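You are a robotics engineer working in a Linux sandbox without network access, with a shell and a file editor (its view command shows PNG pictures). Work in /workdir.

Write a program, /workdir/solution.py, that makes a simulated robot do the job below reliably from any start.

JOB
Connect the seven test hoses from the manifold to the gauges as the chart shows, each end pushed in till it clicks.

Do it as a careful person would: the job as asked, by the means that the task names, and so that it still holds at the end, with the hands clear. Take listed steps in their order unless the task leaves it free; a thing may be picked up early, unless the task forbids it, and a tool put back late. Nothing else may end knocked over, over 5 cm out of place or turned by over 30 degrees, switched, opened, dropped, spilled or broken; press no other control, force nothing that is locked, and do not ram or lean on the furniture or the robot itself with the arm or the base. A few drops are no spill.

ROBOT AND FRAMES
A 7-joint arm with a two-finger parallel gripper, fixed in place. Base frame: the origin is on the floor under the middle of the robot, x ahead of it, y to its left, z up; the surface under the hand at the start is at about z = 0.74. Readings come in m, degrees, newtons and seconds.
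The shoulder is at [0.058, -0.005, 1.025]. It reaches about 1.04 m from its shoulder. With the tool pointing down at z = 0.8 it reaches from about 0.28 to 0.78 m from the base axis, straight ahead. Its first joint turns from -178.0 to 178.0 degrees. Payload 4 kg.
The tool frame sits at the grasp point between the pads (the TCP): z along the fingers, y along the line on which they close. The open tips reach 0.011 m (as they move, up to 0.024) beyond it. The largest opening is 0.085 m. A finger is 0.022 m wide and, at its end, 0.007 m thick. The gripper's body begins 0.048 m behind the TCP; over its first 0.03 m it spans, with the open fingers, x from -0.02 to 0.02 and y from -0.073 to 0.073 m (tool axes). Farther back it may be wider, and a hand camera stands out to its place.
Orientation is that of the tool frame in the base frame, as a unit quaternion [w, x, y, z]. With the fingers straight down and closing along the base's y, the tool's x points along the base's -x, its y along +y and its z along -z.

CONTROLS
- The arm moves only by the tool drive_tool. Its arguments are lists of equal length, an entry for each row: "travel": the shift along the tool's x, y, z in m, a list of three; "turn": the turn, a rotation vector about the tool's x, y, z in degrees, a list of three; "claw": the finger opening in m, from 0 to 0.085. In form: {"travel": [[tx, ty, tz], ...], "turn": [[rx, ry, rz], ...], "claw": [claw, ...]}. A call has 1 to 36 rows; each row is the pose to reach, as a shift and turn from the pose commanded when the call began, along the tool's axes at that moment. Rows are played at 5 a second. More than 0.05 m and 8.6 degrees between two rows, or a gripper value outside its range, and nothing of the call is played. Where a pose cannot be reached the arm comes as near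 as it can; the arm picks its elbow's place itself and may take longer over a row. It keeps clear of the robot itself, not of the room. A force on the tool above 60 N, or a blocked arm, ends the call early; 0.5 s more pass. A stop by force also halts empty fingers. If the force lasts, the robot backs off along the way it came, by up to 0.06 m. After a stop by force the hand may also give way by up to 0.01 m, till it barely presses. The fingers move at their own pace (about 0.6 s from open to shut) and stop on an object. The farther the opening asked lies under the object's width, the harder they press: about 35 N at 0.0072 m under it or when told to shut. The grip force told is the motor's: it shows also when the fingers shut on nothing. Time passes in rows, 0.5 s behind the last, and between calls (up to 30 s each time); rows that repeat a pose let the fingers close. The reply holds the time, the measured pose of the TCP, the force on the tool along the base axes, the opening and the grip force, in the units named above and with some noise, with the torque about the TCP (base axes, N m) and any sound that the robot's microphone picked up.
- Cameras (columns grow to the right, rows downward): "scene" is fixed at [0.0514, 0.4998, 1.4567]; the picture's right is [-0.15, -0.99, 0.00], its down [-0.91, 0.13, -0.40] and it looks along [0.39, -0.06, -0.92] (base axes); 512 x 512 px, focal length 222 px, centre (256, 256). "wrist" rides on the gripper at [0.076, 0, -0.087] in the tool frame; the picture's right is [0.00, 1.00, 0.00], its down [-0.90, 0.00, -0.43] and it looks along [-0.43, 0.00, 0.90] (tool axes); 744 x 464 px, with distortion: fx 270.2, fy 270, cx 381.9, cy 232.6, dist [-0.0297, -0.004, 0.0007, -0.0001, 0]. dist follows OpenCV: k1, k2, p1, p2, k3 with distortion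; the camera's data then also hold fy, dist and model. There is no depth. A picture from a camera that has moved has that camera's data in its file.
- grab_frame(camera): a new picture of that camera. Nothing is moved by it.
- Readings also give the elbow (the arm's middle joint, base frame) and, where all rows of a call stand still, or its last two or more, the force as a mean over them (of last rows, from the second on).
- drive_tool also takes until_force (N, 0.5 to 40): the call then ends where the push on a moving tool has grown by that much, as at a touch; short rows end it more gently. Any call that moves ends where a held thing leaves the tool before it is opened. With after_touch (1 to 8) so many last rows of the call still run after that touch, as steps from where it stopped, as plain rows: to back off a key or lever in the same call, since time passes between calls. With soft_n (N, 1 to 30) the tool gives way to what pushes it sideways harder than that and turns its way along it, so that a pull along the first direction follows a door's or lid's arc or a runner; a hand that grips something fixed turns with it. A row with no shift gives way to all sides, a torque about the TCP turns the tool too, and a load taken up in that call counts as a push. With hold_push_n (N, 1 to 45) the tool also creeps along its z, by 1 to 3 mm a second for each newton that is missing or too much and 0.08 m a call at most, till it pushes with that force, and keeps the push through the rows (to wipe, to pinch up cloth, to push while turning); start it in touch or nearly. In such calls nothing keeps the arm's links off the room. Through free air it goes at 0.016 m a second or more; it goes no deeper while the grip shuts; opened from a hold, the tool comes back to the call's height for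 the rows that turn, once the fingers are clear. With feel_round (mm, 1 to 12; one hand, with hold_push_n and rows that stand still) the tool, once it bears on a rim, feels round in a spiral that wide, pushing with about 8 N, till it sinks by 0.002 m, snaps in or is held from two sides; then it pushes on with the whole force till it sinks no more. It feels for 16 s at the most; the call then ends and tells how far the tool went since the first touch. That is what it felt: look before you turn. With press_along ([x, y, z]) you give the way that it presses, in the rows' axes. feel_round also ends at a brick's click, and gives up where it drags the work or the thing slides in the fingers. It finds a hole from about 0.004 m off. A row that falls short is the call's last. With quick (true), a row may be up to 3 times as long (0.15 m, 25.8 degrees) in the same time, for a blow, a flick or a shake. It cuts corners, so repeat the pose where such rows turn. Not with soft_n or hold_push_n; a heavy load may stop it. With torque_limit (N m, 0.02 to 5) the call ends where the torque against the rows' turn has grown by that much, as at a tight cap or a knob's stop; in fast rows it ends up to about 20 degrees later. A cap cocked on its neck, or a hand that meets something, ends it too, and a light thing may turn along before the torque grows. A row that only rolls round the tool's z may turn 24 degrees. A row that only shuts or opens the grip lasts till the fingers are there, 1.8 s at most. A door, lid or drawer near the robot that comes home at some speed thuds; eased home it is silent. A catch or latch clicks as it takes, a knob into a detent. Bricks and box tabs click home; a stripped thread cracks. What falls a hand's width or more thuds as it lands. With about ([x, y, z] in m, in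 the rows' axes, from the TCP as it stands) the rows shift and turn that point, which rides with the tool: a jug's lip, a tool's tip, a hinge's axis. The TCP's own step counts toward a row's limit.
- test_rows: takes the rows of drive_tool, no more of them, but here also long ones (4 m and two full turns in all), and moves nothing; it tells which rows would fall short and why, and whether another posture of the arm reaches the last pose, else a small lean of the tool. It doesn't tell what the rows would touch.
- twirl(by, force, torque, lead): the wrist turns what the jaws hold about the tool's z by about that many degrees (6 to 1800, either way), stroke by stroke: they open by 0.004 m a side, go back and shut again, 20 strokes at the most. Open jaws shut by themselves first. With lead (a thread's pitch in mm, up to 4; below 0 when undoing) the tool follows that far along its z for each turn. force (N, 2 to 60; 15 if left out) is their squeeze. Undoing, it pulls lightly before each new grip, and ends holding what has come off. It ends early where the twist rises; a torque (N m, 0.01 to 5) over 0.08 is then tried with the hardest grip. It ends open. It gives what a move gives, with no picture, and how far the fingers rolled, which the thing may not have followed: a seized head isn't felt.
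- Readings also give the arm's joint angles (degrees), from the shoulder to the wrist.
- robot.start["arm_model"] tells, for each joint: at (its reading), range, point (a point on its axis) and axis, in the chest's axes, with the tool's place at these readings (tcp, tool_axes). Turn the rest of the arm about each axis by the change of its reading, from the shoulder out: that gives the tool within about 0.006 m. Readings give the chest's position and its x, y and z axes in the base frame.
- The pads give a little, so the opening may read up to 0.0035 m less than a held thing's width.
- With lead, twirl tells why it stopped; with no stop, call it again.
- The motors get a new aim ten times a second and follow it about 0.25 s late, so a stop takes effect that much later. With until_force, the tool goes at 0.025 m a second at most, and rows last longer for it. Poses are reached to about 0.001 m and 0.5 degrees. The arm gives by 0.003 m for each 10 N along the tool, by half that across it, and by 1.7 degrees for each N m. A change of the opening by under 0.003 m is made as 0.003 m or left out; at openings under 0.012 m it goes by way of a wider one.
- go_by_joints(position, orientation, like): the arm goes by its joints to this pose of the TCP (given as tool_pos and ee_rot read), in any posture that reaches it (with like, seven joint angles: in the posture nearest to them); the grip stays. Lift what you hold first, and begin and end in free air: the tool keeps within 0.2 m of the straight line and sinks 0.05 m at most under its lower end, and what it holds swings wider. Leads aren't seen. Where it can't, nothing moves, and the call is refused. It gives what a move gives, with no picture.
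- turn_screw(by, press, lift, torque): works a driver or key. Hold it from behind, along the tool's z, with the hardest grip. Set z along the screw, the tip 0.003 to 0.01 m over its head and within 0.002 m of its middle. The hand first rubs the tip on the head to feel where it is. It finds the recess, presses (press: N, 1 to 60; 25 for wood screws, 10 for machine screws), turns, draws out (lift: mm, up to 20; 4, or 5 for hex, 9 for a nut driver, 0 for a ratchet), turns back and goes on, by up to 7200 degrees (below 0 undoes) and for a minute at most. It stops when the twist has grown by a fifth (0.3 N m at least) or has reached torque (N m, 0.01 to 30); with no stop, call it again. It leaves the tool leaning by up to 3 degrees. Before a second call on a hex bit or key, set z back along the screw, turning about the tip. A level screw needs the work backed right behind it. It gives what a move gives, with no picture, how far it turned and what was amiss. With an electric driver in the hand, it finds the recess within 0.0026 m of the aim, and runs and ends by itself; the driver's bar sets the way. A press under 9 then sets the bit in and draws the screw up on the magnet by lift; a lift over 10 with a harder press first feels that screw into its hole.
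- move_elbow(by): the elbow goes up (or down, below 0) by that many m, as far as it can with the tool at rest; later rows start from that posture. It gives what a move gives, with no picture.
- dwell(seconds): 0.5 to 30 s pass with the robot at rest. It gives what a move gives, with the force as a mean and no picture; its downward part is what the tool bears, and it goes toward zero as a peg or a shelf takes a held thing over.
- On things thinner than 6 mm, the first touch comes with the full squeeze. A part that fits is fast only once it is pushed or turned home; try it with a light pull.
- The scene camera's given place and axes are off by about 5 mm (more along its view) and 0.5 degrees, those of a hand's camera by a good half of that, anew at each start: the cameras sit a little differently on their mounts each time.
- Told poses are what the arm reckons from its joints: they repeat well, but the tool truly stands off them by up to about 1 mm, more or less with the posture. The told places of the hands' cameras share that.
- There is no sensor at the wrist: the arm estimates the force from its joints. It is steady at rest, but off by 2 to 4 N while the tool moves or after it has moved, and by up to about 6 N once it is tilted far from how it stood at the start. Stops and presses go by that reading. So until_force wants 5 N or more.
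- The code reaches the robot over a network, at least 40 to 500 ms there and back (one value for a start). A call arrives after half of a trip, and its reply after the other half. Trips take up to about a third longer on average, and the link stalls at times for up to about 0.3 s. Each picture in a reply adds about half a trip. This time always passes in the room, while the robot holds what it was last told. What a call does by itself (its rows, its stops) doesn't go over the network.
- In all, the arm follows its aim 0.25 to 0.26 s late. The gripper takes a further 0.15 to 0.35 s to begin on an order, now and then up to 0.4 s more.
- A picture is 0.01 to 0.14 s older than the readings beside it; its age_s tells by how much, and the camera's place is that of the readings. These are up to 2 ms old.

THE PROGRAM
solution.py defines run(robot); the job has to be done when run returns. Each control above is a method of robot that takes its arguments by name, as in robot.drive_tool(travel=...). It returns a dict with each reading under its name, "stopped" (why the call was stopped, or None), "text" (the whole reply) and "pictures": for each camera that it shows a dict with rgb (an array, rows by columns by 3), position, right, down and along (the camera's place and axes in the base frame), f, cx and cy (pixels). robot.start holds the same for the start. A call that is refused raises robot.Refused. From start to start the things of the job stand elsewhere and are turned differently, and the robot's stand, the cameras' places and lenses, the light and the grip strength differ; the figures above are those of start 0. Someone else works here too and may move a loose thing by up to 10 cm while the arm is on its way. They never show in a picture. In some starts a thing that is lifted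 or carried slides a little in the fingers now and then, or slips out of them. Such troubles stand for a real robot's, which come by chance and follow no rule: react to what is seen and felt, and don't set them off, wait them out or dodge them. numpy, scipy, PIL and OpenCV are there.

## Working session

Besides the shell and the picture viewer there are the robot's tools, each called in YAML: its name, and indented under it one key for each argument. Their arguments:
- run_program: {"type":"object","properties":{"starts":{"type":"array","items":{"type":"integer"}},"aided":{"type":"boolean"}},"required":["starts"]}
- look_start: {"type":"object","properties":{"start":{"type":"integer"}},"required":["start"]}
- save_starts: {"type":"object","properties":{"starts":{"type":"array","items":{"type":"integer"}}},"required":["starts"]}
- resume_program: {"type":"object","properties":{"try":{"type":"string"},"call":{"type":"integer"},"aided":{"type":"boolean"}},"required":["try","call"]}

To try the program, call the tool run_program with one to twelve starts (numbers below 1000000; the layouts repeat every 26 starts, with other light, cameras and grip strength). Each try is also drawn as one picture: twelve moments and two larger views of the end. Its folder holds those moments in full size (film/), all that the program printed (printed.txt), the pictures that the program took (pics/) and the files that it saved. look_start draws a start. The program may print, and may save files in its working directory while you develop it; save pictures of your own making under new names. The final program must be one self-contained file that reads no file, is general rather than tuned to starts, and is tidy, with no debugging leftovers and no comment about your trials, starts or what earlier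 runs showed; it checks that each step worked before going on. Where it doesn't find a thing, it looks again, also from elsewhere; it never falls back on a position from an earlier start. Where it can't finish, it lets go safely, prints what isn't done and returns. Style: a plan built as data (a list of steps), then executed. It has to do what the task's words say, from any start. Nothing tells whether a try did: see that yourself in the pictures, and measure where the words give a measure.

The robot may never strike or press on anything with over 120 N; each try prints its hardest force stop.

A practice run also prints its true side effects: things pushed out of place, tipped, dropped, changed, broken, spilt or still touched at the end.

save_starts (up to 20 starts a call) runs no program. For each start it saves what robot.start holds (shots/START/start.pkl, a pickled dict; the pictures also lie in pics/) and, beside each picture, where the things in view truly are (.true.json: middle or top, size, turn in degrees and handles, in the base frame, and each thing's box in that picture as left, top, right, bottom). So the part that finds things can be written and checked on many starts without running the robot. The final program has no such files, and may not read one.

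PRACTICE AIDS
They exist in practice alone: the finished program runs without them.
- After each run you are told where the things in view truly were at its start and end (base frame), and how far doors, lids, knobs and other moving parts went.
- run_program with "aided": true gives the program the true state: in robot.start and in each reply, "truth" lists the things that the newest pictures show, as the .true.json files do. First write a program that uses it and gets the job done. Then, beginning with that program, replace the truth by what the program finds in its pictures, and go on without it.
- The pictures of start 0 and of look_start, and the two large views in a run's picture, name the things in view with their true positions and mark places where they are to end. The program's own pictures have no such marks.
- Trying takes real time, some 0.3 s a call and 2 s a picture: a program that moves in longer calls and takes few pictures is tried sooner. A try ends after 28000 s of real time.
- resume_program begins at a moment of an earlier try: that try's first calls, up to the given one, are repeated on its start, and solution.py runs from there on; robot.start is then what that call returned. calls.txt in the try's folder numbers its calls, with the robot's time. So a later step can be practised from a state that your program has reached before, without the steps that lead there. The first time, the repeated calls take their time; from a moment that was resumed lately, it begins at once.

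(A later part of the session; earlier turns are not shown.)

```bash
cd /workdir; cat src/d_bench.py src/e1_hose.py src/e2_grasp.py
```

```text
# ---------------------------------------------------------------- the bench

class Bench:
    """Where the manifold and the gauge box stand."""

    def __init__(self, x, y, yaw):
        self.origin = np.array([x, y, TABLE])
        self.yaw = yaw
        self.ey = heading(yaw)
        self.ex = np.cross(self.ey, UP)
        self.axes = np.stack([self.ex, self.ey, UP], 1)
        self.ports = self.world([[(i - 3) * PORT_PITCH, row, PORT_HEIGHT] for row in (0, GAUGE_ROW) for i in range(7)])

    def world(self, points):
        return self.origin + np.asarray(points) @ self.axes.T

    def local(self, points):
        return (points - self.origin) @ self.axes

    def surface(self, points):
        """The height of the table or fixture under points."""
        x, y, _ = np.moveaxis(self.local(points), -1, 0)
        manifold = PORT_HEIGHT * (abs(y + 0.002) < 0.027)
        gauges = np.interp(y, [0.1, 0.162, 0.235, 0.255], [PORT_HEIGHT, PORT_HEIGHT, 0.095, 0.095], 0, 0)
        return TABLE + (abs(x) < 0.162) * (manifold + gauges)


def spot_gauge_box(picture):
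    """The bench pose that best explains the blue in a picture, and its score (0 to 1)."""
    red, green, blue = np.moveaxis(picture.rgb + 8, 2, 0)
    blueness = np.clip(((blue - red) / (blue + red) - 0.08) / 0.12, 0, 1) * (blue > green)
    unseen = np.ones_like(blueness)
    xs = np.arange(-3, 4) * PORT_PITCH
    groups = [(1.0, [(1.1 * x, y, z) for x in xs for y, z in ((0.15, 0.042), (0.167, 0.047), (0.245, 0.095))]),
              (-0.5, [(x, 0.195, 0.08) for x in xs]),
              (-0.8, [(x, 0, 0.042) for x in xs] + [(x, 0.29, 0.095) for x in xs[::2]]
               + [(x, y, 0.02) for x in (-0.195, 0.195) for y in (0.11, 0.15, 0.2)])]
    bearing, radius, skew = combinations(
        np.radians(np.arange(-130, 130, 1.0)), np.arange(0.33, 0.8, 0.01), np.radians(np.arange(-40, 41, 4.0)))
    origin, ey = heading(bearing) * radius[:, None] + TABLE * UP, heading(bearing + skew)
    ex = np.cross(ey, UP)
    score = np.zeros(len(origin))
    for weight, points in groups:
        for x, y, z in points:
            uv = picture.project(origin + x * ex + y * ey + z * UP)
            score += weight / len(points) * (sample(blueness, uv) + 0.5 * (weight < 0) * (1 - sample(unseen, uv)))
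    best = score.argmax()
    return Bench(*origin[best, :2], bearing[best] + skew[best]), score[best]


def hole_map(picture, points, step):
    """How much each point of a grid looks like a dark port in its bright nut."""
    light = np.log(sample(picture.rgb[..., :2].sum(2), picture.project(points)) + 30)
    n = int(0.008 / step)
    radius = np.hypot(*np.mgrid[-n:n + 1, -n:n + 1]) * step
    hole, rim, nut = (np.clip((r - radius) / step + 0.5, 0, 1) for r in (0.0042, 0.0048, 0.007))
    kernel = (nut - rim) / (nut - rim).sum() - hole / hole.sum()
    return cv2.filter2D(light, -1, kernel.astype(np.float32))


def match_ports(picture, rough):
    """The bench pose near a rough one at which the fourteen ports match best, and its score."""
    step, middle = 0.001, np.array([0, GAUGE_ROW / 2, PORT_HEIGHT])
    grid = lattice(rough.world(middle), rough.ex, rough.ey, 0.22, 0.15, step)
    holes = cv2.GaussianBlur(np.clip(hole_map(picture, grid, step), 0, 0.6), (0, 0), 1.5)
    shifts = lattice(np.zeros(2), *np.eye(2), 0.05, 0.05, 0.002).reshape(-1, 2)
    best = (-1,)
    for skew in np.arange(-14, 14.1, 0.75):
        pattern = ((rough.local(rough.ports) - middle) @ turn(UP, skew).T)[:, :2]
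        for scale in (0.975, 1.0, 1.025):
            score = sample(holes, (scale * pattern + shifts[:, None] + [0.22, 0.15]) / step).mean(1)
            best = max(best, (score.max(), skew, *shifts[score.argmax()]))
    score, skew, x, y = best
    origin = rough.world(middle + [x, y, 0] - turn(UP, skew) @ middle)
    return Bench(*origin[:2], rough.yaw + np.radians(skew)), score


def spot_port(picture, port, reach):
    """The pixel of the empty port within reach of where it is expected, or None."""
    step, rim = 0.0004, 20
    grid = lattice(port, *np.eye(3)[:2], reach + rim * step, reach + rim * step, step)
    if not picture.shows(picture.project(grid[::4, ::4])).all():
        return None
    holes, grid = hole_map(picture, grid, step)[rim:-rim, rim:-rim], grid[rim:-rim, rim:-rim]
    if holes[1:-1, 1:-1].max() < max(holes.max(), 0.4):
        return None
    weight = np.maximum(holes - 0.85 * holes.max(), 0)[..., None]
    return picture.project((weight * grid).sum((0, 1)) / weight.sum())


def calibrate(pictures, rough):
    """The bench pose and the hand camera's mounting error that fit the ports seen in all pictures."""
    def misfit(values):
        ports = Bench(*values[:3]).ports
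        for picture in pictures:
            picture.remount(values[3:])
        errors = [picture.project(ports[k]) - uv for picture, k, uv in sightings]
        return np.concatenate(errors + [values[3:] * [60, 60, 30, 50, 50, 50]])

    def slopes(values):
        return np.stack([misfit(values + d) - misfit(values - d) for d in 1e-4 * np.eye(9)], 1) / 2e-4

    values = np.r_[rough.origin[:2], rough.yaw, np.zeros(6)]
    for reach in (0.009, 0.004):
        sightings = [(picture, k, spot_port(picture, port, reach))
                     for picture in pictures for k, port in enumerate(Bench(*values[:3]).ports)]
        sightings = [sighting for sighting in sightings if sighting[2] is not None]
        if len(sightings) < 30:
            raise Setback("too few ports were seen")
        values = optimize.least_squares(misfit, values, slopes, loss="cauchy", f_scale=0.5).x
        error = np.median(abs(misfit(values)))
    if error > 0.5:
        raise Setback("the ports that were seen do not fit together")
    return Bench(*values[:3]), values[3:]


# ---------------------------------------------------------------- hoses and plugs

LOOSE_CUES = {"hex outline": 0.2, "hex ridges": 0.1, "hex end": 0.1, "hex blots": -0.2, "nose": 0.1, "tip": 0.05,
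              "ferrule": 0.1, "hose edges": 0.1, "collar edge": 0.05, "hose": 0.25, "collar": 0.1, "collar ends": 0.15,
              "tinted ferrule": -0.12, "tinted hex": -0.08}
HELD_CUES = {"hex ridges": 0.25, "hex end": 0.15, "hex back": 0.1, "hex blots": -0.25, "nose": 0.25, "tip": 0.1,
             "ferrule": 0.1, "ferrule end": 0.08, "hose edges": 0.05, "collar sides": 0.07}


def across(way, upward=UP):
    """Two unit vectors square to a direction: one sideways, one upward."""
    first = unit(np.cross(upward + [1e-4, 2e-4, 0], way))
    return first, np.cross(way, first)


def hose_match(pictures, colour, points, ways):
    """How well the pictures show a hose of this colour running through points, from 0 to 1."""
    total, weight = 0.0, 0.0
    for picture in pictures:
        side = 0.005 * unit(np.cross(ways, points - picture.position))
        uv = picture.project(np.stack([points, points + side, points - side]))
        middle, left, right = sample(picture.tint(colour), uv)
        seen = picture.shows(uv[0])
        total = total + seen * np.sqrt(np.clip(middle - 0.8 * np.maximum(left, right), 0, 1) + 0.01)
        weight = weight + seen
    return ((total + 0.15) / (weight + 0.6)) ** 2


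def trace_hose(pictures, colour, start, way, ceiling, length=HOSE_LENGTH, step=0.006, beam=300):
    """Follow a hose in space from one ferrule. Gives its points and how well each was seen."""
    bends = np.radians([0] + [9] * 6 + [19] * 6 + [31] * 6)[:, None]
    around = np.radians([0] + [*range(0, 360, 60), *range(30, 360, 60), *range(0, 360, 60)])[:, None]
    paths, seen, ways, gain = start[None, None], np.ones((1, 1)), way[None], np.zeros(1)
    for _ in range(round(length / step)):
        first, second = (axis[:, None] for axis in across(ways))
        ways = np.cos(bends) * ways[:, None] + np.sin(bends) * (np.cos(around) * first + np.sin(around) * second)
        points = paths[:, -1, None] + step * ways
        match = hose_match(pictures, colour, points, ways)
        height = points[..., 2] - TABLE
        astray = 100 * np.maximum(0.002 - height, 0) + 8 * np.maximum(height - ceiling, 0)
        gain = (gain[:, None] + 0.7 * np.tanh(match / 0.4) - 0.9 * bends[:, 0] ** 2 - astray).ravel()
        points, ways, match = points.reshape(-1, 3), ways.reshape(-1, 3), match.ravel()
        order = np.argsort(-gain)[:8 * beam]
        cells = np.round(np.c_[points[order] / 0.0025, ways[order] / 0.3]) @ 307.0 ** np.arange(6)
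        keep = order[np.sort(np.unique(cells, return_index=True)[1])[:beam]]
        parents = keep // len(bends)
        paths = np.concatenate([paths[parents], points[keep, None]], 1)
        seen, ways, gain = np.c_[seen[parents], match[keep]], ways[keep], gain[keep]
    return paths[0], seen[0]


def plug_cues(picture, colour, centre, way, roll, weights, upward=UP):
    """For plug poses, how well one picture shows their outline and colours, and what its word is worth.

    At a roll of zero, a flat of the hexagon faces upward.
    """
    sight = centre - picture.position
    side = unit(np.cross(way, sight))
    front = np.cross(way, side)
    axes = np.stack([way, side, front], 1) / 1000
    pixel = np.linalg.norm(sight, axis=1)[:, None, None] / picture.focal[0]
    first, second = across(way, upward)
    twist = (roll + np.arctan2(dot(front, first), dot(front, second)) + np.pi / 6) % (np.pi / 3) - np.pi / 6
    twist = np.degrees(twist)[:, None]

    def surface(along, radius, angle):
        """Points on the plug: mm along it, mm from its axis, degrees from the side that faces the camera."""
        local = np.broadcast_arrays(along, radius * np.sin(np.radians(angle)), radius * np.cos(np.radians(angle)))
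        return centre[:, None] + np.stack(local, -1) @ axes

    def contrast(one, other):
        uv = picture.project(np.stack([one, other]))
        one, other = sample(picture.tones(), uv)
        seen = picture.shows(uv).all(0)
        jump = np.linalg.norm(((one - other) * seen[..., None]).sum(1), axis=1) / np.maximum(seen.sum(1), 1)
        return np.where(seen.any(1), jump / (jump + 0.2), 0.4)

    def edge(points, normal):
        return contrast(points + pixel * normal[:, None], points - pixel * normal[:, None])

    def sides(along, radius, angles=(-90, 90)):
        return np.mean([edge(surface(np.array(along), radius, angle), side) for angle in angles], 0)

    def tint(along, radius, angle):
        uv = picture.project(surface(np.array(along), np.array(radius), np.array(angle)))
        return np.where(picture.shows(uv), np.minimum(sample(picture.tint(colour), uv), 1), 0.4).mean(1)

    def face(along, angles):
        """Points on the hexagon's flats."""
        angles = np.array(angles)
        return surface(along, 7.5 / np.cos(np.radians((angles + 30) % 60 - 30)), twist + angles)

    stub, hexagon = [-27.5, -30, -33], [-6, -1, 5, 10]
    cues = {
        "hex outline": lambda: sides(hexagon, 8.66, (twist - 90, twist + 90)),
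        "hex ridges": lambda: (sides([-6, -3, 0], 8.66, (twist - 30, twist + 30))
                               + sides([4, 7, 10], 8.66, (twist - 30, twist + 30))) / 2,
        "hex end": lambda: np.mean([edge(face(12.2, [a - 12, a + 12]), way) for a in (-60, 0, 60)], 0),
        "hex back": lambda: np.mean([edge(face(-8.2, [a - 12, a + 12]), way) for a in (-60, 0, 60)], 0),
        "hex blots": lambda: np.mean([contrast(face(a, [b]), face(a + 5, [-b])) for a in (-6, -1, 5) for b in (-15, 15)], 0),
        "nose": lambda: sides([17, 19, 21, 23], 3.5),
        "tip": lambda: edge(surface(25, 2.6, np.array([-40, 0, 40])), way),
        "ferrule": lambda: sides([-23, -20, -17], 4.4),
        "ferrule end": lambda: edge(surface(-24.6, 4.4, np.array([-50, -25, 0, 25, 50])), way),
        "hose edges": lambda: sides(stub, 2.3),
        "collar edge": lambda: edge(face(-8.5, [-55, -28, 0, 28, 55]), way),
        "collar sides": lambda: sides([-11.7, -10.3], 6),
        "hose": lambda: tint(stub, 0, 0) - 0.8 * np.maximum(tint(stub, 6, -90), tint(stub, 6, 90)),
        "collar": lambda: tint(-11, 6, [-30, 0, 30]),
        "collar ends": lambda: np.minimum(tint(-11, 6, [-55, -70]), tint(-11, 6, [55, 70])),
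        "tinted ferrule": lambda: tint([-22.5, -22.5, -20, -20], 4.4, [-15, 15, -30, 30]),
        "tinted hex": lambda: tint([-5, -5, -5, 3], 7.5, [-40, 0, 40, 0]),
    }
    in_view = picture.shows(picture.project(surface(np.arange(-30, 30, 10), 0, 0))).mean(1)
    score = sum(weight * cues[name]() for name, weight in weights.items())
    return score, in_view ** 2 / np.maximum(pixel[:, 0, 0], 0.0007)


def plug_match(pictures, colour, centre, way, roll, weights=LOOSE_CUES):
    """How well plug poses explain the pictures: about 0.7 for a plug, under 0.45 for anything else."""
    total, weight = 0.0, 250.0
    for picture in pictures:
        if picture.shows(picture.project(centre)).any():
            score, worth = plug_cues(picture, colour, centre, way, roll, weights)
            total, weight = total + worth * score, weight + worth
    return total / weight + np.zeros(len(centre))


def climb(score, spread, rounds, count):
    """The values that score best, found by sampling around the best so far."""
    random = np.random.default_rng(0)
    mean, cover = np.zeros(len(spread)), np.diag(np.square(spread))
    for _ in range(rounds):
        tries = random.multivariate_normal(mean, cover, count)
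        scores = score(tries)
        best = tries[np.argsort(-scores)[:count // 8]]
        cover = 0.75 * (best - mean).T @ (best - mean) / len(best) + 0.15 * cover
        mean = best.mean(0)
    return mean, float(scores.max())


def varied(plug, changes, upward=UP):
    """Centres and directions of a plug shifted along, beside and above itself and turned sideways and upward."""
    axes = np.stack([plug.way, *across(plug.way, upward)])
    return plug.centre + changes[..., :3] @ axes, unit(plug.way + changes[..., 3:5] @ axes[1:])


def fit_plug(pictures, colour, guess, spread=1.0, count=160):
    """Refine the pose of a loose plug."""
    def score(changes):
        centres, ways = varied(guess, changes)
        lowest = centres[:, 2] + np.minimum(0.013 * ways[:, 2] - 0.006, 0.025 * ways[:, 2] - 0.002)
        return plug_match(pictures, colour, centres, ways, changes[:, 5]) - 30 * np.maximum(TABLE - lowest, 0)

    change, best = climb(score, np.r_[spread * np.array([0.003, 0.0015, 0.0015, 0.14, 0.14]), 0.5], 9, count)
    return Plug(*varied(guess, change), best)


def fit_held(pictures, guess, pivot):
    """Refine the pose (tool frame) of a plug in the fingers, which grip it at a point along its axis."""
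    spread = np.array([0.003, 0.0005, 0.001, 0.07, 0.1, 0.25])
    gripped = guess._replace(centre=(guess.centre + pivot * guess.way) * [1, 0, 1])

    def plugs(changes):
        points, ways = varied(gripped, changes, np.array([1.0, 0, 0]))
        return Plug(points - pivot * ways, ways, 0)

    def score(changes):
        total = -0.004 * np.square(changes / spread).sum(1)
        for picture in pictures:
            centres, ways, _ = in_base(plugs(changes), picture.tool)
            total += plug_cues(picture, None, centres, ways, changes[:, 5], HELD_CUES, picture.tool.R[:, 0])[0] / len(pictures)
        return total

    change, best = climb(score, spread, 14, 1200)
    return plugs(change)._replace(score=best)


def best_plugs(pictures, colour, centres, ways, count):
    """The best few distinct plugs among many guesses, each refined."""
    score = plug_match(pictures, colour, centres, ways, 0.0)
    plugs = []
    while len(plugs) < count and score.max() > 0:
        k = score.argmax()
        plugs.append(fit_plug(pictures, colour, Plug(centres[k], ways[k], 0)))
        score[(np.linalg.norm(centres - centres[k], axis=1) < 0.012) & (ways @ ways[k] > 0.7)] = 0
    return sorted(plugs, key=lambda plug: -plug.score)


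def follow_hose(pictures, colour, plug, ceiling):
    """The hose that leaves a known plug, with the plug at its other end."""
    points, seen = trace_hose(pictures, colour, plug.centre - 0.025 * plug.way, -plug.way, ceiling)
    random = np.random.default_rng(0)
    ends = random.integers(len(points) - 9, len(points), 900)
    ways = unit(unit(points[ends] - points[ends - 2]) + random.normal(0, 0.2, (900, 3)))
    centres = points[ends] + ways * random.uniform(0.022, 0.04, (900, 1)) + random.normal(0, 0.001, (900, 3))
    return Hose(points, seen, [plug] + best_plugs(pictures, colour, centres, ways, 2)[:1])


def rating(hose):
    """How sure a found hose is: about 3 for a true one."""
    return 2 * hose.seen.mean() + sum(plug.score for plug in hose.plugs) if hose else 0.0


def find_plugs(pictures, colour, bench):
    """The likeliest plugs of this colour that lie anywhere on the bench."""
    grid = lattice(bench.world([0, 0.05, 0]), bench.ex, bench.ey, 0.6, 0.33, 0.0025).reshape(-1, 3)
    grid[:, 2] = bench.surface(grid)
    grid = np.vstack([grid + height * UP for height in (0.005, 0.012, 0.02)])
    tint, seen = np.zeros((2, len(grid)))
    for picture in pictures:
        uv = picture.project(grid)
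        tint, seen = tint + sample(picture.tint(colour) * picture.clear, uv), seen + picture.shows(uv)
    grid = grid[(tint > 0.35 * (0.5 + seen)) & (seen > 1)]
    ways = heading(np.radians(np.arange(0, 360, 15.0)))
    points, ways = np.repeat(grid, len(ways), 0), np.tile(ways, (len(grid), 1))
    ways = unit(ways - over(points[:, 2] - bench.surface(points), 0.007)[:, None] / 0.04 * UP)
    for back in (0, 0.007, 0.014):
        if len(points):
            keep = hose_match(pictures, colour, points - back * ways, ways) > 0.25
            points, ways = points[keep], ways[keep]
    plugs = best_plugs(pictures, colour, points + 0.028 * ways + 0.001 * UP, ways, 5) if len(points) else []
    return [plug for plug in plugs if plug.score > 0.42]


def find_hose(pictures, colour, bench, ceiling=0.012):
    """A loose hose of this colour anywhere on the bench, or None."""
    hoses = [follow_hose(pictures, colour, plug, ceiling) for plug in find_plugs(pictures, colour, bench)[:3]]
    return max(hoses, key=rating, default=None)


# ---------------------------------------------------------------- grasps

Grasp = namedtuple("Grasp", "tilt roll depth claw flip")
READY = 0.03
HEXAGON = -0.004
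FINGERTIP = 0.0244


def grasp_pose(plug, grasp):
    """The tool pose that takes a plug by its hexagon, leaning back over the hose. Either may be arrays.

    The depth tells how far the fingers' lowest corner reaches past the plug's axis.
    """
    tilt, roll, depth, _, flip = (np.asarray(value, float)[..., None] for value in grasp)
    side, up = across(plug.way)
    normal = np.cos(roll) * up + np.sin(roll) * side
    axes = frame(np.sin(tilt) * plug.way - np.cos(tilt) * normal, flip * (np.cos(tilt) * plug.way + np.sin(tilt) * normal))
    end = plug.centre + (0.010 - 0.011 * np.cos(tilt)) * plug.way + (0.011 * abs(np.sin(tilt)) - depth) * normal
    return Pose(end - FINGERTIP * axes[..., 2], axes)


def in_tool(plug, tool):
    return Plug(tool.R.T @ (plug.centre - tool.p), tool.R.T @ plug.way, plug.score)


def in_base(held, tool):
    return Plug(tool.p + (tool.R @ held.centre[..., None])[..., 0], (tool.R @ held.way[..., None])[..., 0], held.score)


def tip_of(plug):
    return plug.centre + 0.025 * plug.way


def holding(held, tip, way, lean):
    """The tool pose that puts a held plug's tip at a place, pointing one way, with the hand on the side of lean."""
    axes = frame(way, lean) @ frame(held.way, -UP).T
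    return Pose(tip - axes @ tip_of(held), axes)


def pushing_grip():
    """A plug in the tool frame when the fingers are shut on its ferrule, their corners behind the hexagon."""
    way = np.array([np.sin(np.radians(40)), 0, np.cos(np.radians(40))])
    return Plug(np.array([0.011, 0, FINGERTIP]) + 0.012 * way, way, 1.0)
```

```bash
cd /workdir; cat src/f_room.py src/g_motion.py src/h_finder.py
```

```text
# ---------------------------------------------------------------- clearance

FINGER = [(x, y, z, 0) for x in (-11, 0, 11) for y in (0, 7) for z in (24, 14)] + [
    (x * side, y, z, radius) for side in (-1, 1)
    for x, y, z, radius in ((4, 7, 2, 8), (4, 7, -13, 8), (6, 20, -28, 12), (6, 8, -40, 13), (6, 34, -55, 14))]
BODY = [(0, -25, -70, 22), (0, 0, -70, 22), (0, 25, -70, 22), (85, -10, -95, 22), (85, 10, -95, 22),
        (55, 0, -100, 18), (55, -25, -150, 27), (55, 25, -150, 27), (-42, 0, -98, 25)] + [
    (0, 0, z, 46) for z in range(-115, -340, -40)]


def hand_balls(opening):
    """Centres (tool frame) and radii of balls that make up the hand."""
    fingers = [(x, side * (y + 500 * opening), z, radius) for x, y, z, radius in FINGER for side in (-1, 1)]
    balls = np.array(fingers + BODY) / 1000
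    return balls[:, :3], balls[:, 3]


def outside(*beyond):
    """Signed distance from a box, given how far points lie beyond it along each axis."""
    beyond = np.stack(np.broadcast_arrays(*beyond))
    return np.linalg.norm(np.maximum(beyond, 0), axis=0) + np.minimum(beyond.max(0), 0)


def hose_gap(points, hoses):
    """Distance from hoses and their loose plugs."""
    gap = np.full(points.shape[:-1], 0.1)
    plugs = [plug.centre + along * plug.way for hose in hoses for plug in hose.plugs
             for along in (-0.017, -0.007, 0.002, 0.009, 0.018)]
    for cloud, radius in (([point for hose in hoses for point in hose.points], 0.0025), (plugs, 0.008)):
        if cloud:
            gap = np.minimum(gap, spatial.cKDTree(cloud).query(points, distance_upper_bound=0.11)[0] - radius)
    return gap


def without(hose, handle):
    """A hose less the plug or stretch that is to be taken."""
    along = (hose.points - handle.centre) @ handle.way
    beside = np.linalg.norm(hose.points - handle.centre - along[:, None] * handle.way, axis=1)
    return Hose(hose.points[(abs(along) > 0.045) | (beside > 0.004 + 0.25 * abs(along))], None,
                [plug for plug in hose.plugs if np.linalg.norm(plug.centre - handle.centre) > 0.008])


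def guessed(points):
    """A hose that is believed to run through points, but has not been seen there."""
    return Hose(points, np.zeros(len(points)), [])


def arch(ferrule, other):
    return guessed(curve(ferrule, 0.17 * UP, other, 0.17 * UP))


def trailing(ferrule, end):
    return guessed(curve(ferrule, 0.13 * UP, end, 0.3 * (ferrule - end)))


def outline(hose):
    """The points of a hose and its plugs, and how well each showed."""
    plugs = [plug.centre + along * plug.way for plug in hose.plugs for along in np.arange(-0.018, 0.025, 0.006)]
    return np.vstack([hose.points, *plugs]), np.r_[hose.seen, np.full(len(plugs), 0.5)]


def crossings(upper, lower):
    """How many more times one hose passes over another than under it."""
    (a, a_seen), (b, b_seen) = outline(upper), outline(lower)
    apart = np.linalg.norm((a[:, None] - b)[..., :2], axis=-1)
    places, count = ndimage.label(apart < 0.0075, np.ones((3, 3)))
    total = 0
    for i, j in ndimage.minimum_position(apart, places, range(1, count + 1)):
        if apart[i, j] < 0.0043:
            here, there = slice(max(i - 1, 0), i + 2), slice(max(j - 1, 0), j + 2)
            total += np.sign(125 * (a[here, 2].mean() - b[there, 2].mean()) + a_seen[here].min() - b_seen[there].min())
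    return total


class Room:
    """What is known to be on the bench, and how far the hand stays from it."""

    def __init__(self, bench):
        self.bench = bench
        self.hoses = {}
        self.seated = {}

    def anchors(self, colour):
        return [port for port, owner in self.seated.items() if owner == colour]

    def seated_plug(self, port):
        return Plug(self.bench.ports[port] + 0.013 * UP, -UP, 1.0)

    def ferrule(self, port):
        return self.bench.ports[port] + 0.038 * UP

    def others(self, colour):
        return [hose for name, hose in self.hoses.items() if name != colour]

    def hindering(self, colour):
        """The loose hoses that lie on this one, or where it is to go."""
        route = np.linspace(*self.bench.ports[ENDS[colour]], 20)
        own = self.hoses.get(colour)
        return [name for name, hose in self.hoses.items() if name != colour and not self.anchors(name)
                and (own and hose.plugs and crossings(hose, own) > 0
                     or np.linalg.norm((outline(hose)[0][:, None] - route)[..., :2], axis=-1).min() < 0.035)]

    def solid_gap(self, points):
        """Distance from the table, the fixtures, the seated plugs and the space left to the chart."""
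        x, y, z = np.moveaxis(self.bench.local(points), -1, 0)
        ends = abs(x) - 0.162
        gaps = [z, outside(ends, abs(y + 0.002) - 0.027, z - PORT_HEIGHT),
                outside(ends, abs(y - 0.1775) - 0.0775, z - PORT_HEIGHT),
                np.maximum(outside(ends, abs(y - 0.2085) - 0.0465, z - 0.105),
                           0.81 * (z - PORT_HEIGHT) - 0.59 * (y - 0.162) - 0.012),
                outside(ends - 0.023, np.minimum(abs(y + 0.002), abs(y - 0.178)) - 0.012, z - 0.01),
                outside(abs(x) - 0.42, 0.89 * (0.27 + 0.5 * over(z, 0.08) - y), z - 0.36)]
        for u, v, _ in self.bench.local(self.bench.ports[list(self.seated)]):
            away = np.hypot(x - u, y - v)
            gaps += [outside(away - 0.0087, z - 0.064), outside(away - 0.0045, z - 0.08)]
        return np.min(gaps, 0)

    def gaps(self, poses, opening, hoses):
        """For tool poses, the hand's least distance from solids, and that of its fingers and its body from hoses."""
        centres, radii = hand_balls(opening)
        points = poses.p[:, None] + centres @ poses.R.transpose(0, 2, 1)
        soft, fingers = hose_gap(points, hoses) - radii, centres[:, 2] > 0
        return (self.solid_gap(points) - radii).min(1), soft[:, fingers].min(1), soft[:, ~fingers].min(1)


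# ---------------------------------------------------------------- moving about the bench

def tilted(facing, tilt, roll=0.0):
    """Tool axes with x toward facing, the fingers tipped that way by tilt and sideways by roll (radians)."""
    tilt, roll = np.asarray(tilt)[..., None], np.asarray(roll)[..., None]
    down = np.sin(roll) * np.cross(UP, facing) - np.cos(roll) * UP
    return frame(np.sin(tilt) * facing + np.cos(tilt) * down, facing)


class Mover:
    """Chooses poses and ways for the hand that the arm can reach and that are clear of the room."""

    def __init__(self, arm):
        self.arm, self.room = arm, None
        self.random = np.random.default_rng(0)
        arm.move(claw=READY)
        self.sight = arm.look()

    def postures(self, poses):
        """Postures for tool poses, with a cost that is infinite out of reach and high near a limit."""
        q, reached = self.arm.joints.solve(poses.p, poses.R)
        _, _, swivel, elbow, twist, wrist, roll = abs(np.degrees(q)).T
        strain = (over(30, wrist) + over(wrist, 103) + over(30, elbow) + over(elbow, 130) + over(roll, 160)
                  + over(swivel, 15) / 5 + over(twist, 130)) / 15
        return q, np.where(reached, strain, np.inf)

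    def inward(self, place):
        return unit((self.arm.joints.points[0] - place) * [1, 1, 0])

    def travel(self, goal):
        """Go to a pose by the joints, by way of raised poses where the direct way is not clear."""
        arm = self.arm
        ends = [shifted(pose, rise * UP + over(rise, 0.1) * self.inward(pose.p) * (self.reach(pose) > 0.62))
                for pose in (arm.pose, goal) for rise in (0.0, 0.06, 0.13, 0.22)]
        q, strain = self.postures(stacked(ends))
        q[0], strain[0] = arm.posture, 0
        routes = [list(dict.fromkeys([0, out, 4 + back, 4])) for out in range(4) for back in range(4)]
        best = (-np.inf, None)
        for route in sorted(routes, key=lambda stops: (len(stops), sum(k % 4 for k in stops))):
            if np.isfinite(strain[route]).all():
                path = np.vstack([np.linspace(q[a], q[b], 25) for a, b in zip(route, route[1:])])
                solid, *soft = self.room.gaps(Pose(*arm.joints.forward(path)[:2]), arm.opening, self.room.others(None))
                soft = np.min(soft, 0)
                margin = min(solid.min() - min(0.03, 0.8 * solid[0], 0.8 * solid[-1]),
                             0.1 * (soft.min() - min(0.025, soft[0] - 0.003, soft[-1] - 0.003)), 0)
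                best = max(best, (margin, route), key=lambda option: option[0])
                if margin == 0:
                    break
        if best[0] < -0.005:
            raise Setback("there is no clear way to a pose")
        for k in best[1][1:]:
            arm.swing(ends[k], q[k])

    def reach(self, poses):
        """How far the wrist is from the shoulder."""
        return np.linalg.norm(poses.p - 0.31 * poses.R[..., 2] - self.arm.joints.points[1], axis=-1)

    def view(self, spot, region, facing=None, leeway=0.03, count=500):
        """Take a picture of a region's points with the hand camera as near as can be to a spot."""
        arm, random = self.arm, self.random
        facing = arm.pose.R[:, 0] if facing is None else facing
        veer = random.normal(0, 1, count) * random.choice([0.1, 0.5, 1.5], count)
        axes = tilted(heading(np.arctan2(facing[1], facing[0]) + veer), random.uniform(-0.35, 0.7, count),
                      random.normal(0, 0.25, count))
        inward = self.inward(spot)
        beyond = over(np.linalg.norm(spot - arm.joints.points[0]), 0.72)
        stray = random.normal(0, leeway, (count, 3)) + random.exponential(leeway, (count, 1)) * (inward + UP / 2)
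        stray = 2 * random.random((count, 1)) ** 2 * stray + random.uniform(0, 1.5 * beyond, (count, 1)) * inward
        poses = Pose(spot + stray - axes @ arm.eye.p, axes)
        local = (region - poses.p[:, None]) @ axes
        uv = self.sight.project(self.sight.tool.p + local @ self.sight.tool.R.T)
        hidden = 1 - np.mean([self.sight.shows(uv + [0, down]) for down in (-20, 0, 20)], (0, 2))
        solid, *soft = self.room.gaps(poses, READY, self.room.others(None))
        cost = (8 * hidden + np.linalg.norm(stray, axis=1) / leeway / 2 + abs(veer) + 2 * (1 + axes[:, 2, 2])
                + np.linalg.norm(uv.mean(1) - self.sight.centre + [0, 90], axis=1) / 300)
        cost[(solid < 0.025) | (np.min(soft, 0) < 0.025) | (self.reach(poses) > 0.72)] = np.inf
        order = np.argsort(cost)[:200]
        q, strain = self.postures(pick_out(poses, order))
        cost = cost[order] + strain + 0.3 * abs(q - arm.posture).max(1)
        for k in np.argsort(cost)[:4]:
            if np.isfinite(cost[k]):
                try:
                    self.travel(pick_out(poses, order[k]))
                    return arm.look()
                except Setback:
                    continue
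        return None

    def views(self, spots, region, facing=None):
        """Pictures from those of the spots that can be reached."""
        pictures = [self.view(spot, region, facing) for spot in spots]
        return [picture for picture in pictures if picture]


# ---------------------------------------------------------------- looking for things

SURE = 2.15


def trimmed(hose):
    """A hose less the plugs that are in doubt."""
    return hose._replace(plugs=[plug for plug in hose.plugs if plug.score > 0.5])


def end_rating(hose, ferrule):
    """How sure the free plug of a hose that leaves a seated ferrule is: about 1.2 for a true one."""
    joined = np.linalg.norm(hose.points[:6] - ferrule, axis=1).min() < 0.035
    return sum(plug.score + 0.5 * hose.seen[-22:].mean() + 0.1 * joined for plug in hose.plugs)


class Finder:
    """Keeps the room up to date by looking at it."""

    def __init__(self, mover):
        self.arm, self.mover = mover.arm, mover

    @property
    def room(self):
        return self.mover.room

    @property
    def bench(self):
        return self.room.bench

    def find_bench(self):
        """Find the ports, and from them how the hand camera sits on its mount."""
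        arm, mover = self.arm, self.mover
        mover.room = Room(spot_gauge_box(arm.look("scene"))[0])
        overview = mover.view(self.bench.world([0, 0.08, 0.38]), self.bench.ports, self.bench.ey)
        bench, score = match_ports(overview, self.bench) if overview else (None, 0)
        if score < 0.25:
            raise Setback("the ports are not where the gauge box seemed to be")
        mover.room = Room(bench)
        spots = (((-0.1, 0.05, 0.24), (-0.7, 0.7)), ((0, 0.11, 0.22), (0, 1)), ((0.1, 0.05, 0.24), (0.7, 0.7)),
                 ((0, -0.05, 0.26), (0, 1)))
        pictures = [mover.view(bench.world(spot), bench.ports, bench.axes[:, :2] @ facing) for spot, facing in spots]
        bench, arm.mount = calibrate([overview, *filter(None, pictures)], bench)
        mover.room = Room(bench)
        table = lattice(bench.world([0, 0.05, 0]), bench.ex, bench.ey, 0.4, 0.1, 0.005)
        uv = overview.project(table[abs(bench.local(table)[..., 0]) > 0.2])
        grey = np.median(sample(overview.rgb, uv[overview.shows(uv)]), 0)
        arm.balance = arm.balance * grey.mean() / grey

    def survey(self, colours):
        """Look over the whole bench for these loose hoses."""
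        bench, found = self.bench, {}
        for side in (-1, 1):
            pictures = []
            for x, y in ((0.3, -0.13), (0.18, -0.04), (0.32, 0.04), (0.18, 0.11), (0.3, 0.19))[::side]:
                strip = lattice(bench.world([side * 0.26, y, 0]), bench.ex, bench.ey, 0.16, 0.08, 0.04)
                pictures += self.mover.views([bench.world([side * x, y, 0.27])], strip.reshape(-1, 3), bench.ey)
            for colour in colours:
                hose = find_hose(pictures, colour, bench)
                if rating(hose) > max(rating(found.get(colour)), 1.9):
                    found[colour] = hose
        self.room.hoses.update({colour: trimmed(hose) for colour, hose in found.items()})
        return found

    def refresh(self, pictures, spared):
        """Find again those loose hoses that the pictures no longer show where they were."""
        for colour, hose in list(self.room.hoses.items()):
            if colour != spared and not self.room.anchors(colour):
                seen = np.sum([picture.shows(picture.project(hose.points)) for picture in pictures], 0) > 1
                match = hose_match(pictures, colour, hose.points, unit(np.gradient(hose.points, axis=0)))
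                if seen.sum() > 15 and (match[seen] < 0.2).mean() > 0.35:
                    hose = find_hose(pictures, colour, self.bench)
                    if rating(hose) > SURE:
                        self.room.hoses[colour] = trimmed(hose)

    def look_around(self, middle, region, facing, height, radius, count):
        """Pictures of a region from spots on a ring above its middle."""
        angles = np.arctan2(facing[1], facing[0]) + np.pi / 2 + np.arange(count) * 2 * np.pi / count
        return self.mover.views([*(middle * [1, 1, 0] + (TABLE + height) * UP + radius * heading(angles))], region, facing)

    def locate_loose(self, colour):
        """Find a loose hose where it was last known, else anywhere. Gives the pictures that show it."""
        room, bench = self.room, self.bench
        for height, sure, ceiling in ((0.2, SURE, 0.012), (0.3, SURE, 0.08), (None, None, None), (0.22, 1.75, 0.08)):
            hose = room.hoses.get(colour)
            if height is None:
                self.survey([colour])
            elif hose:
                tips = [tip_of(plug) for plug in hose.plugs]
                middle = np.mean([*tips, hose.points.mean(0)], 0)
                facing = unit(sum(plug.way for plug in hose.plugs) + 0.7 * bench.ey)
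                region = np.vstack([hose.points[::8], *tips * 3])
                if not tips:
                    height, region = height + 0.05, np.vstack([region + 0.06 * heading(k * np.pi / 2) for k in range(4)])
                pictures = self.look_around(middle, region, facing, height, 0.4 * height, 2 if height < 0.27 else 3)
                hose = find_hose(pictures, colour, bench, ceiling)
                if rating(hose) > 1.75:
                    room.hoses[colour] = trimmed(hose)
                if rating(hose) > sure:
                    self.refresh(pictures, colour)
                    return pictures
        raise Setback(f"the {colour} hose was not found")

    def free_ends(self, pictures, colour, port):
        """The ways in which a hose may run from its seated end: as traced from there, and from each plug in sight."""
        hose = follow_hose(pictures, colour, self.room.seated_plug(port), 0.3)
        hoses = [hose._replace(plugs=hose.plugs[1:])]
        for plug in find_plugs(pictures, colour, self.bench)[:2]:
            if np.linalg.norm(plug.centre - self.bench.ports[port]) < 0.39:
                points, seen = trace_hose(pictures, colour, plug.centre - 0.025 * plug.way, -plug.way, 0.3)
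                hoses.append(Hose(points[::-1], seen[::-1], [plug]))
        return hoses

    def locate_free_end(self, colour, port):
        """Follow a hose from its seated end to its other plug. Gives the pictures that show it."""
        bench, room, top = self.bench, self.room, self.bench.ports[port]
        end = room.hoses[colour].points[-1]
        away = unit((end - top) * [1, 1, 0])
        side = np.cross(UP, away)
        region = np.array([end + along * away + beside * side for along in (-0.08, 0, 0.08) for beside in (-0.07, 0.07)]
                          + [top, top + 0.12 * UP, (top + end) / 2 + 0.1 * UP])
        level = (TABLE - end[2]) * UP + end
        pictures = self.mover.views([level - 0.03 * away + 0.26 * UP + 0.09 * k * side for k in (-1, 1)], region, bench.ey)
        for attempt in range(4):
            hoses = self.free_ends(pictures, colour, port)
            hose = max(hoses, key=partial(end_rating, ferrule=room.ferrule(port)))
            if end_rating(hose, room.ferrule(port)) > 0.87 and trimmed(hose).plugs:
                break
            rooted = hoses[0].seen[:25].mean() > 0.35
            hose = hoses[0]._replace(plugs=[])
            if attempt == 3 and not rooted:
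                raise Setback(f"the free end of the {colour} hose was not found")
            if attempt < 3:
                middle = hose.points[-3] if rooted else top + 0.14 * heading(attempt * 2.1 + bench.yaw)
                region = lattice(middle, bench.ex, bench.ey, 0.08, 0.08, 0.08).reshape(-1, 3)
                height = 0.22 + 0.04 * attempt if rooted else 0.36
                pictures = pictures[-4:] + self.look_around(middle, region, heading(bench.yaw + attempt), height, 0.09, 2)
        room.hoses[colour] = hose
        self.refresh(pictures, colour)
        return pictures

    def locate(self, colour):
        ports = self.room.anchors(colour)
        return self.locate_free_end(colour, ports[0]) if ports else self.locate_loose(colour)
```

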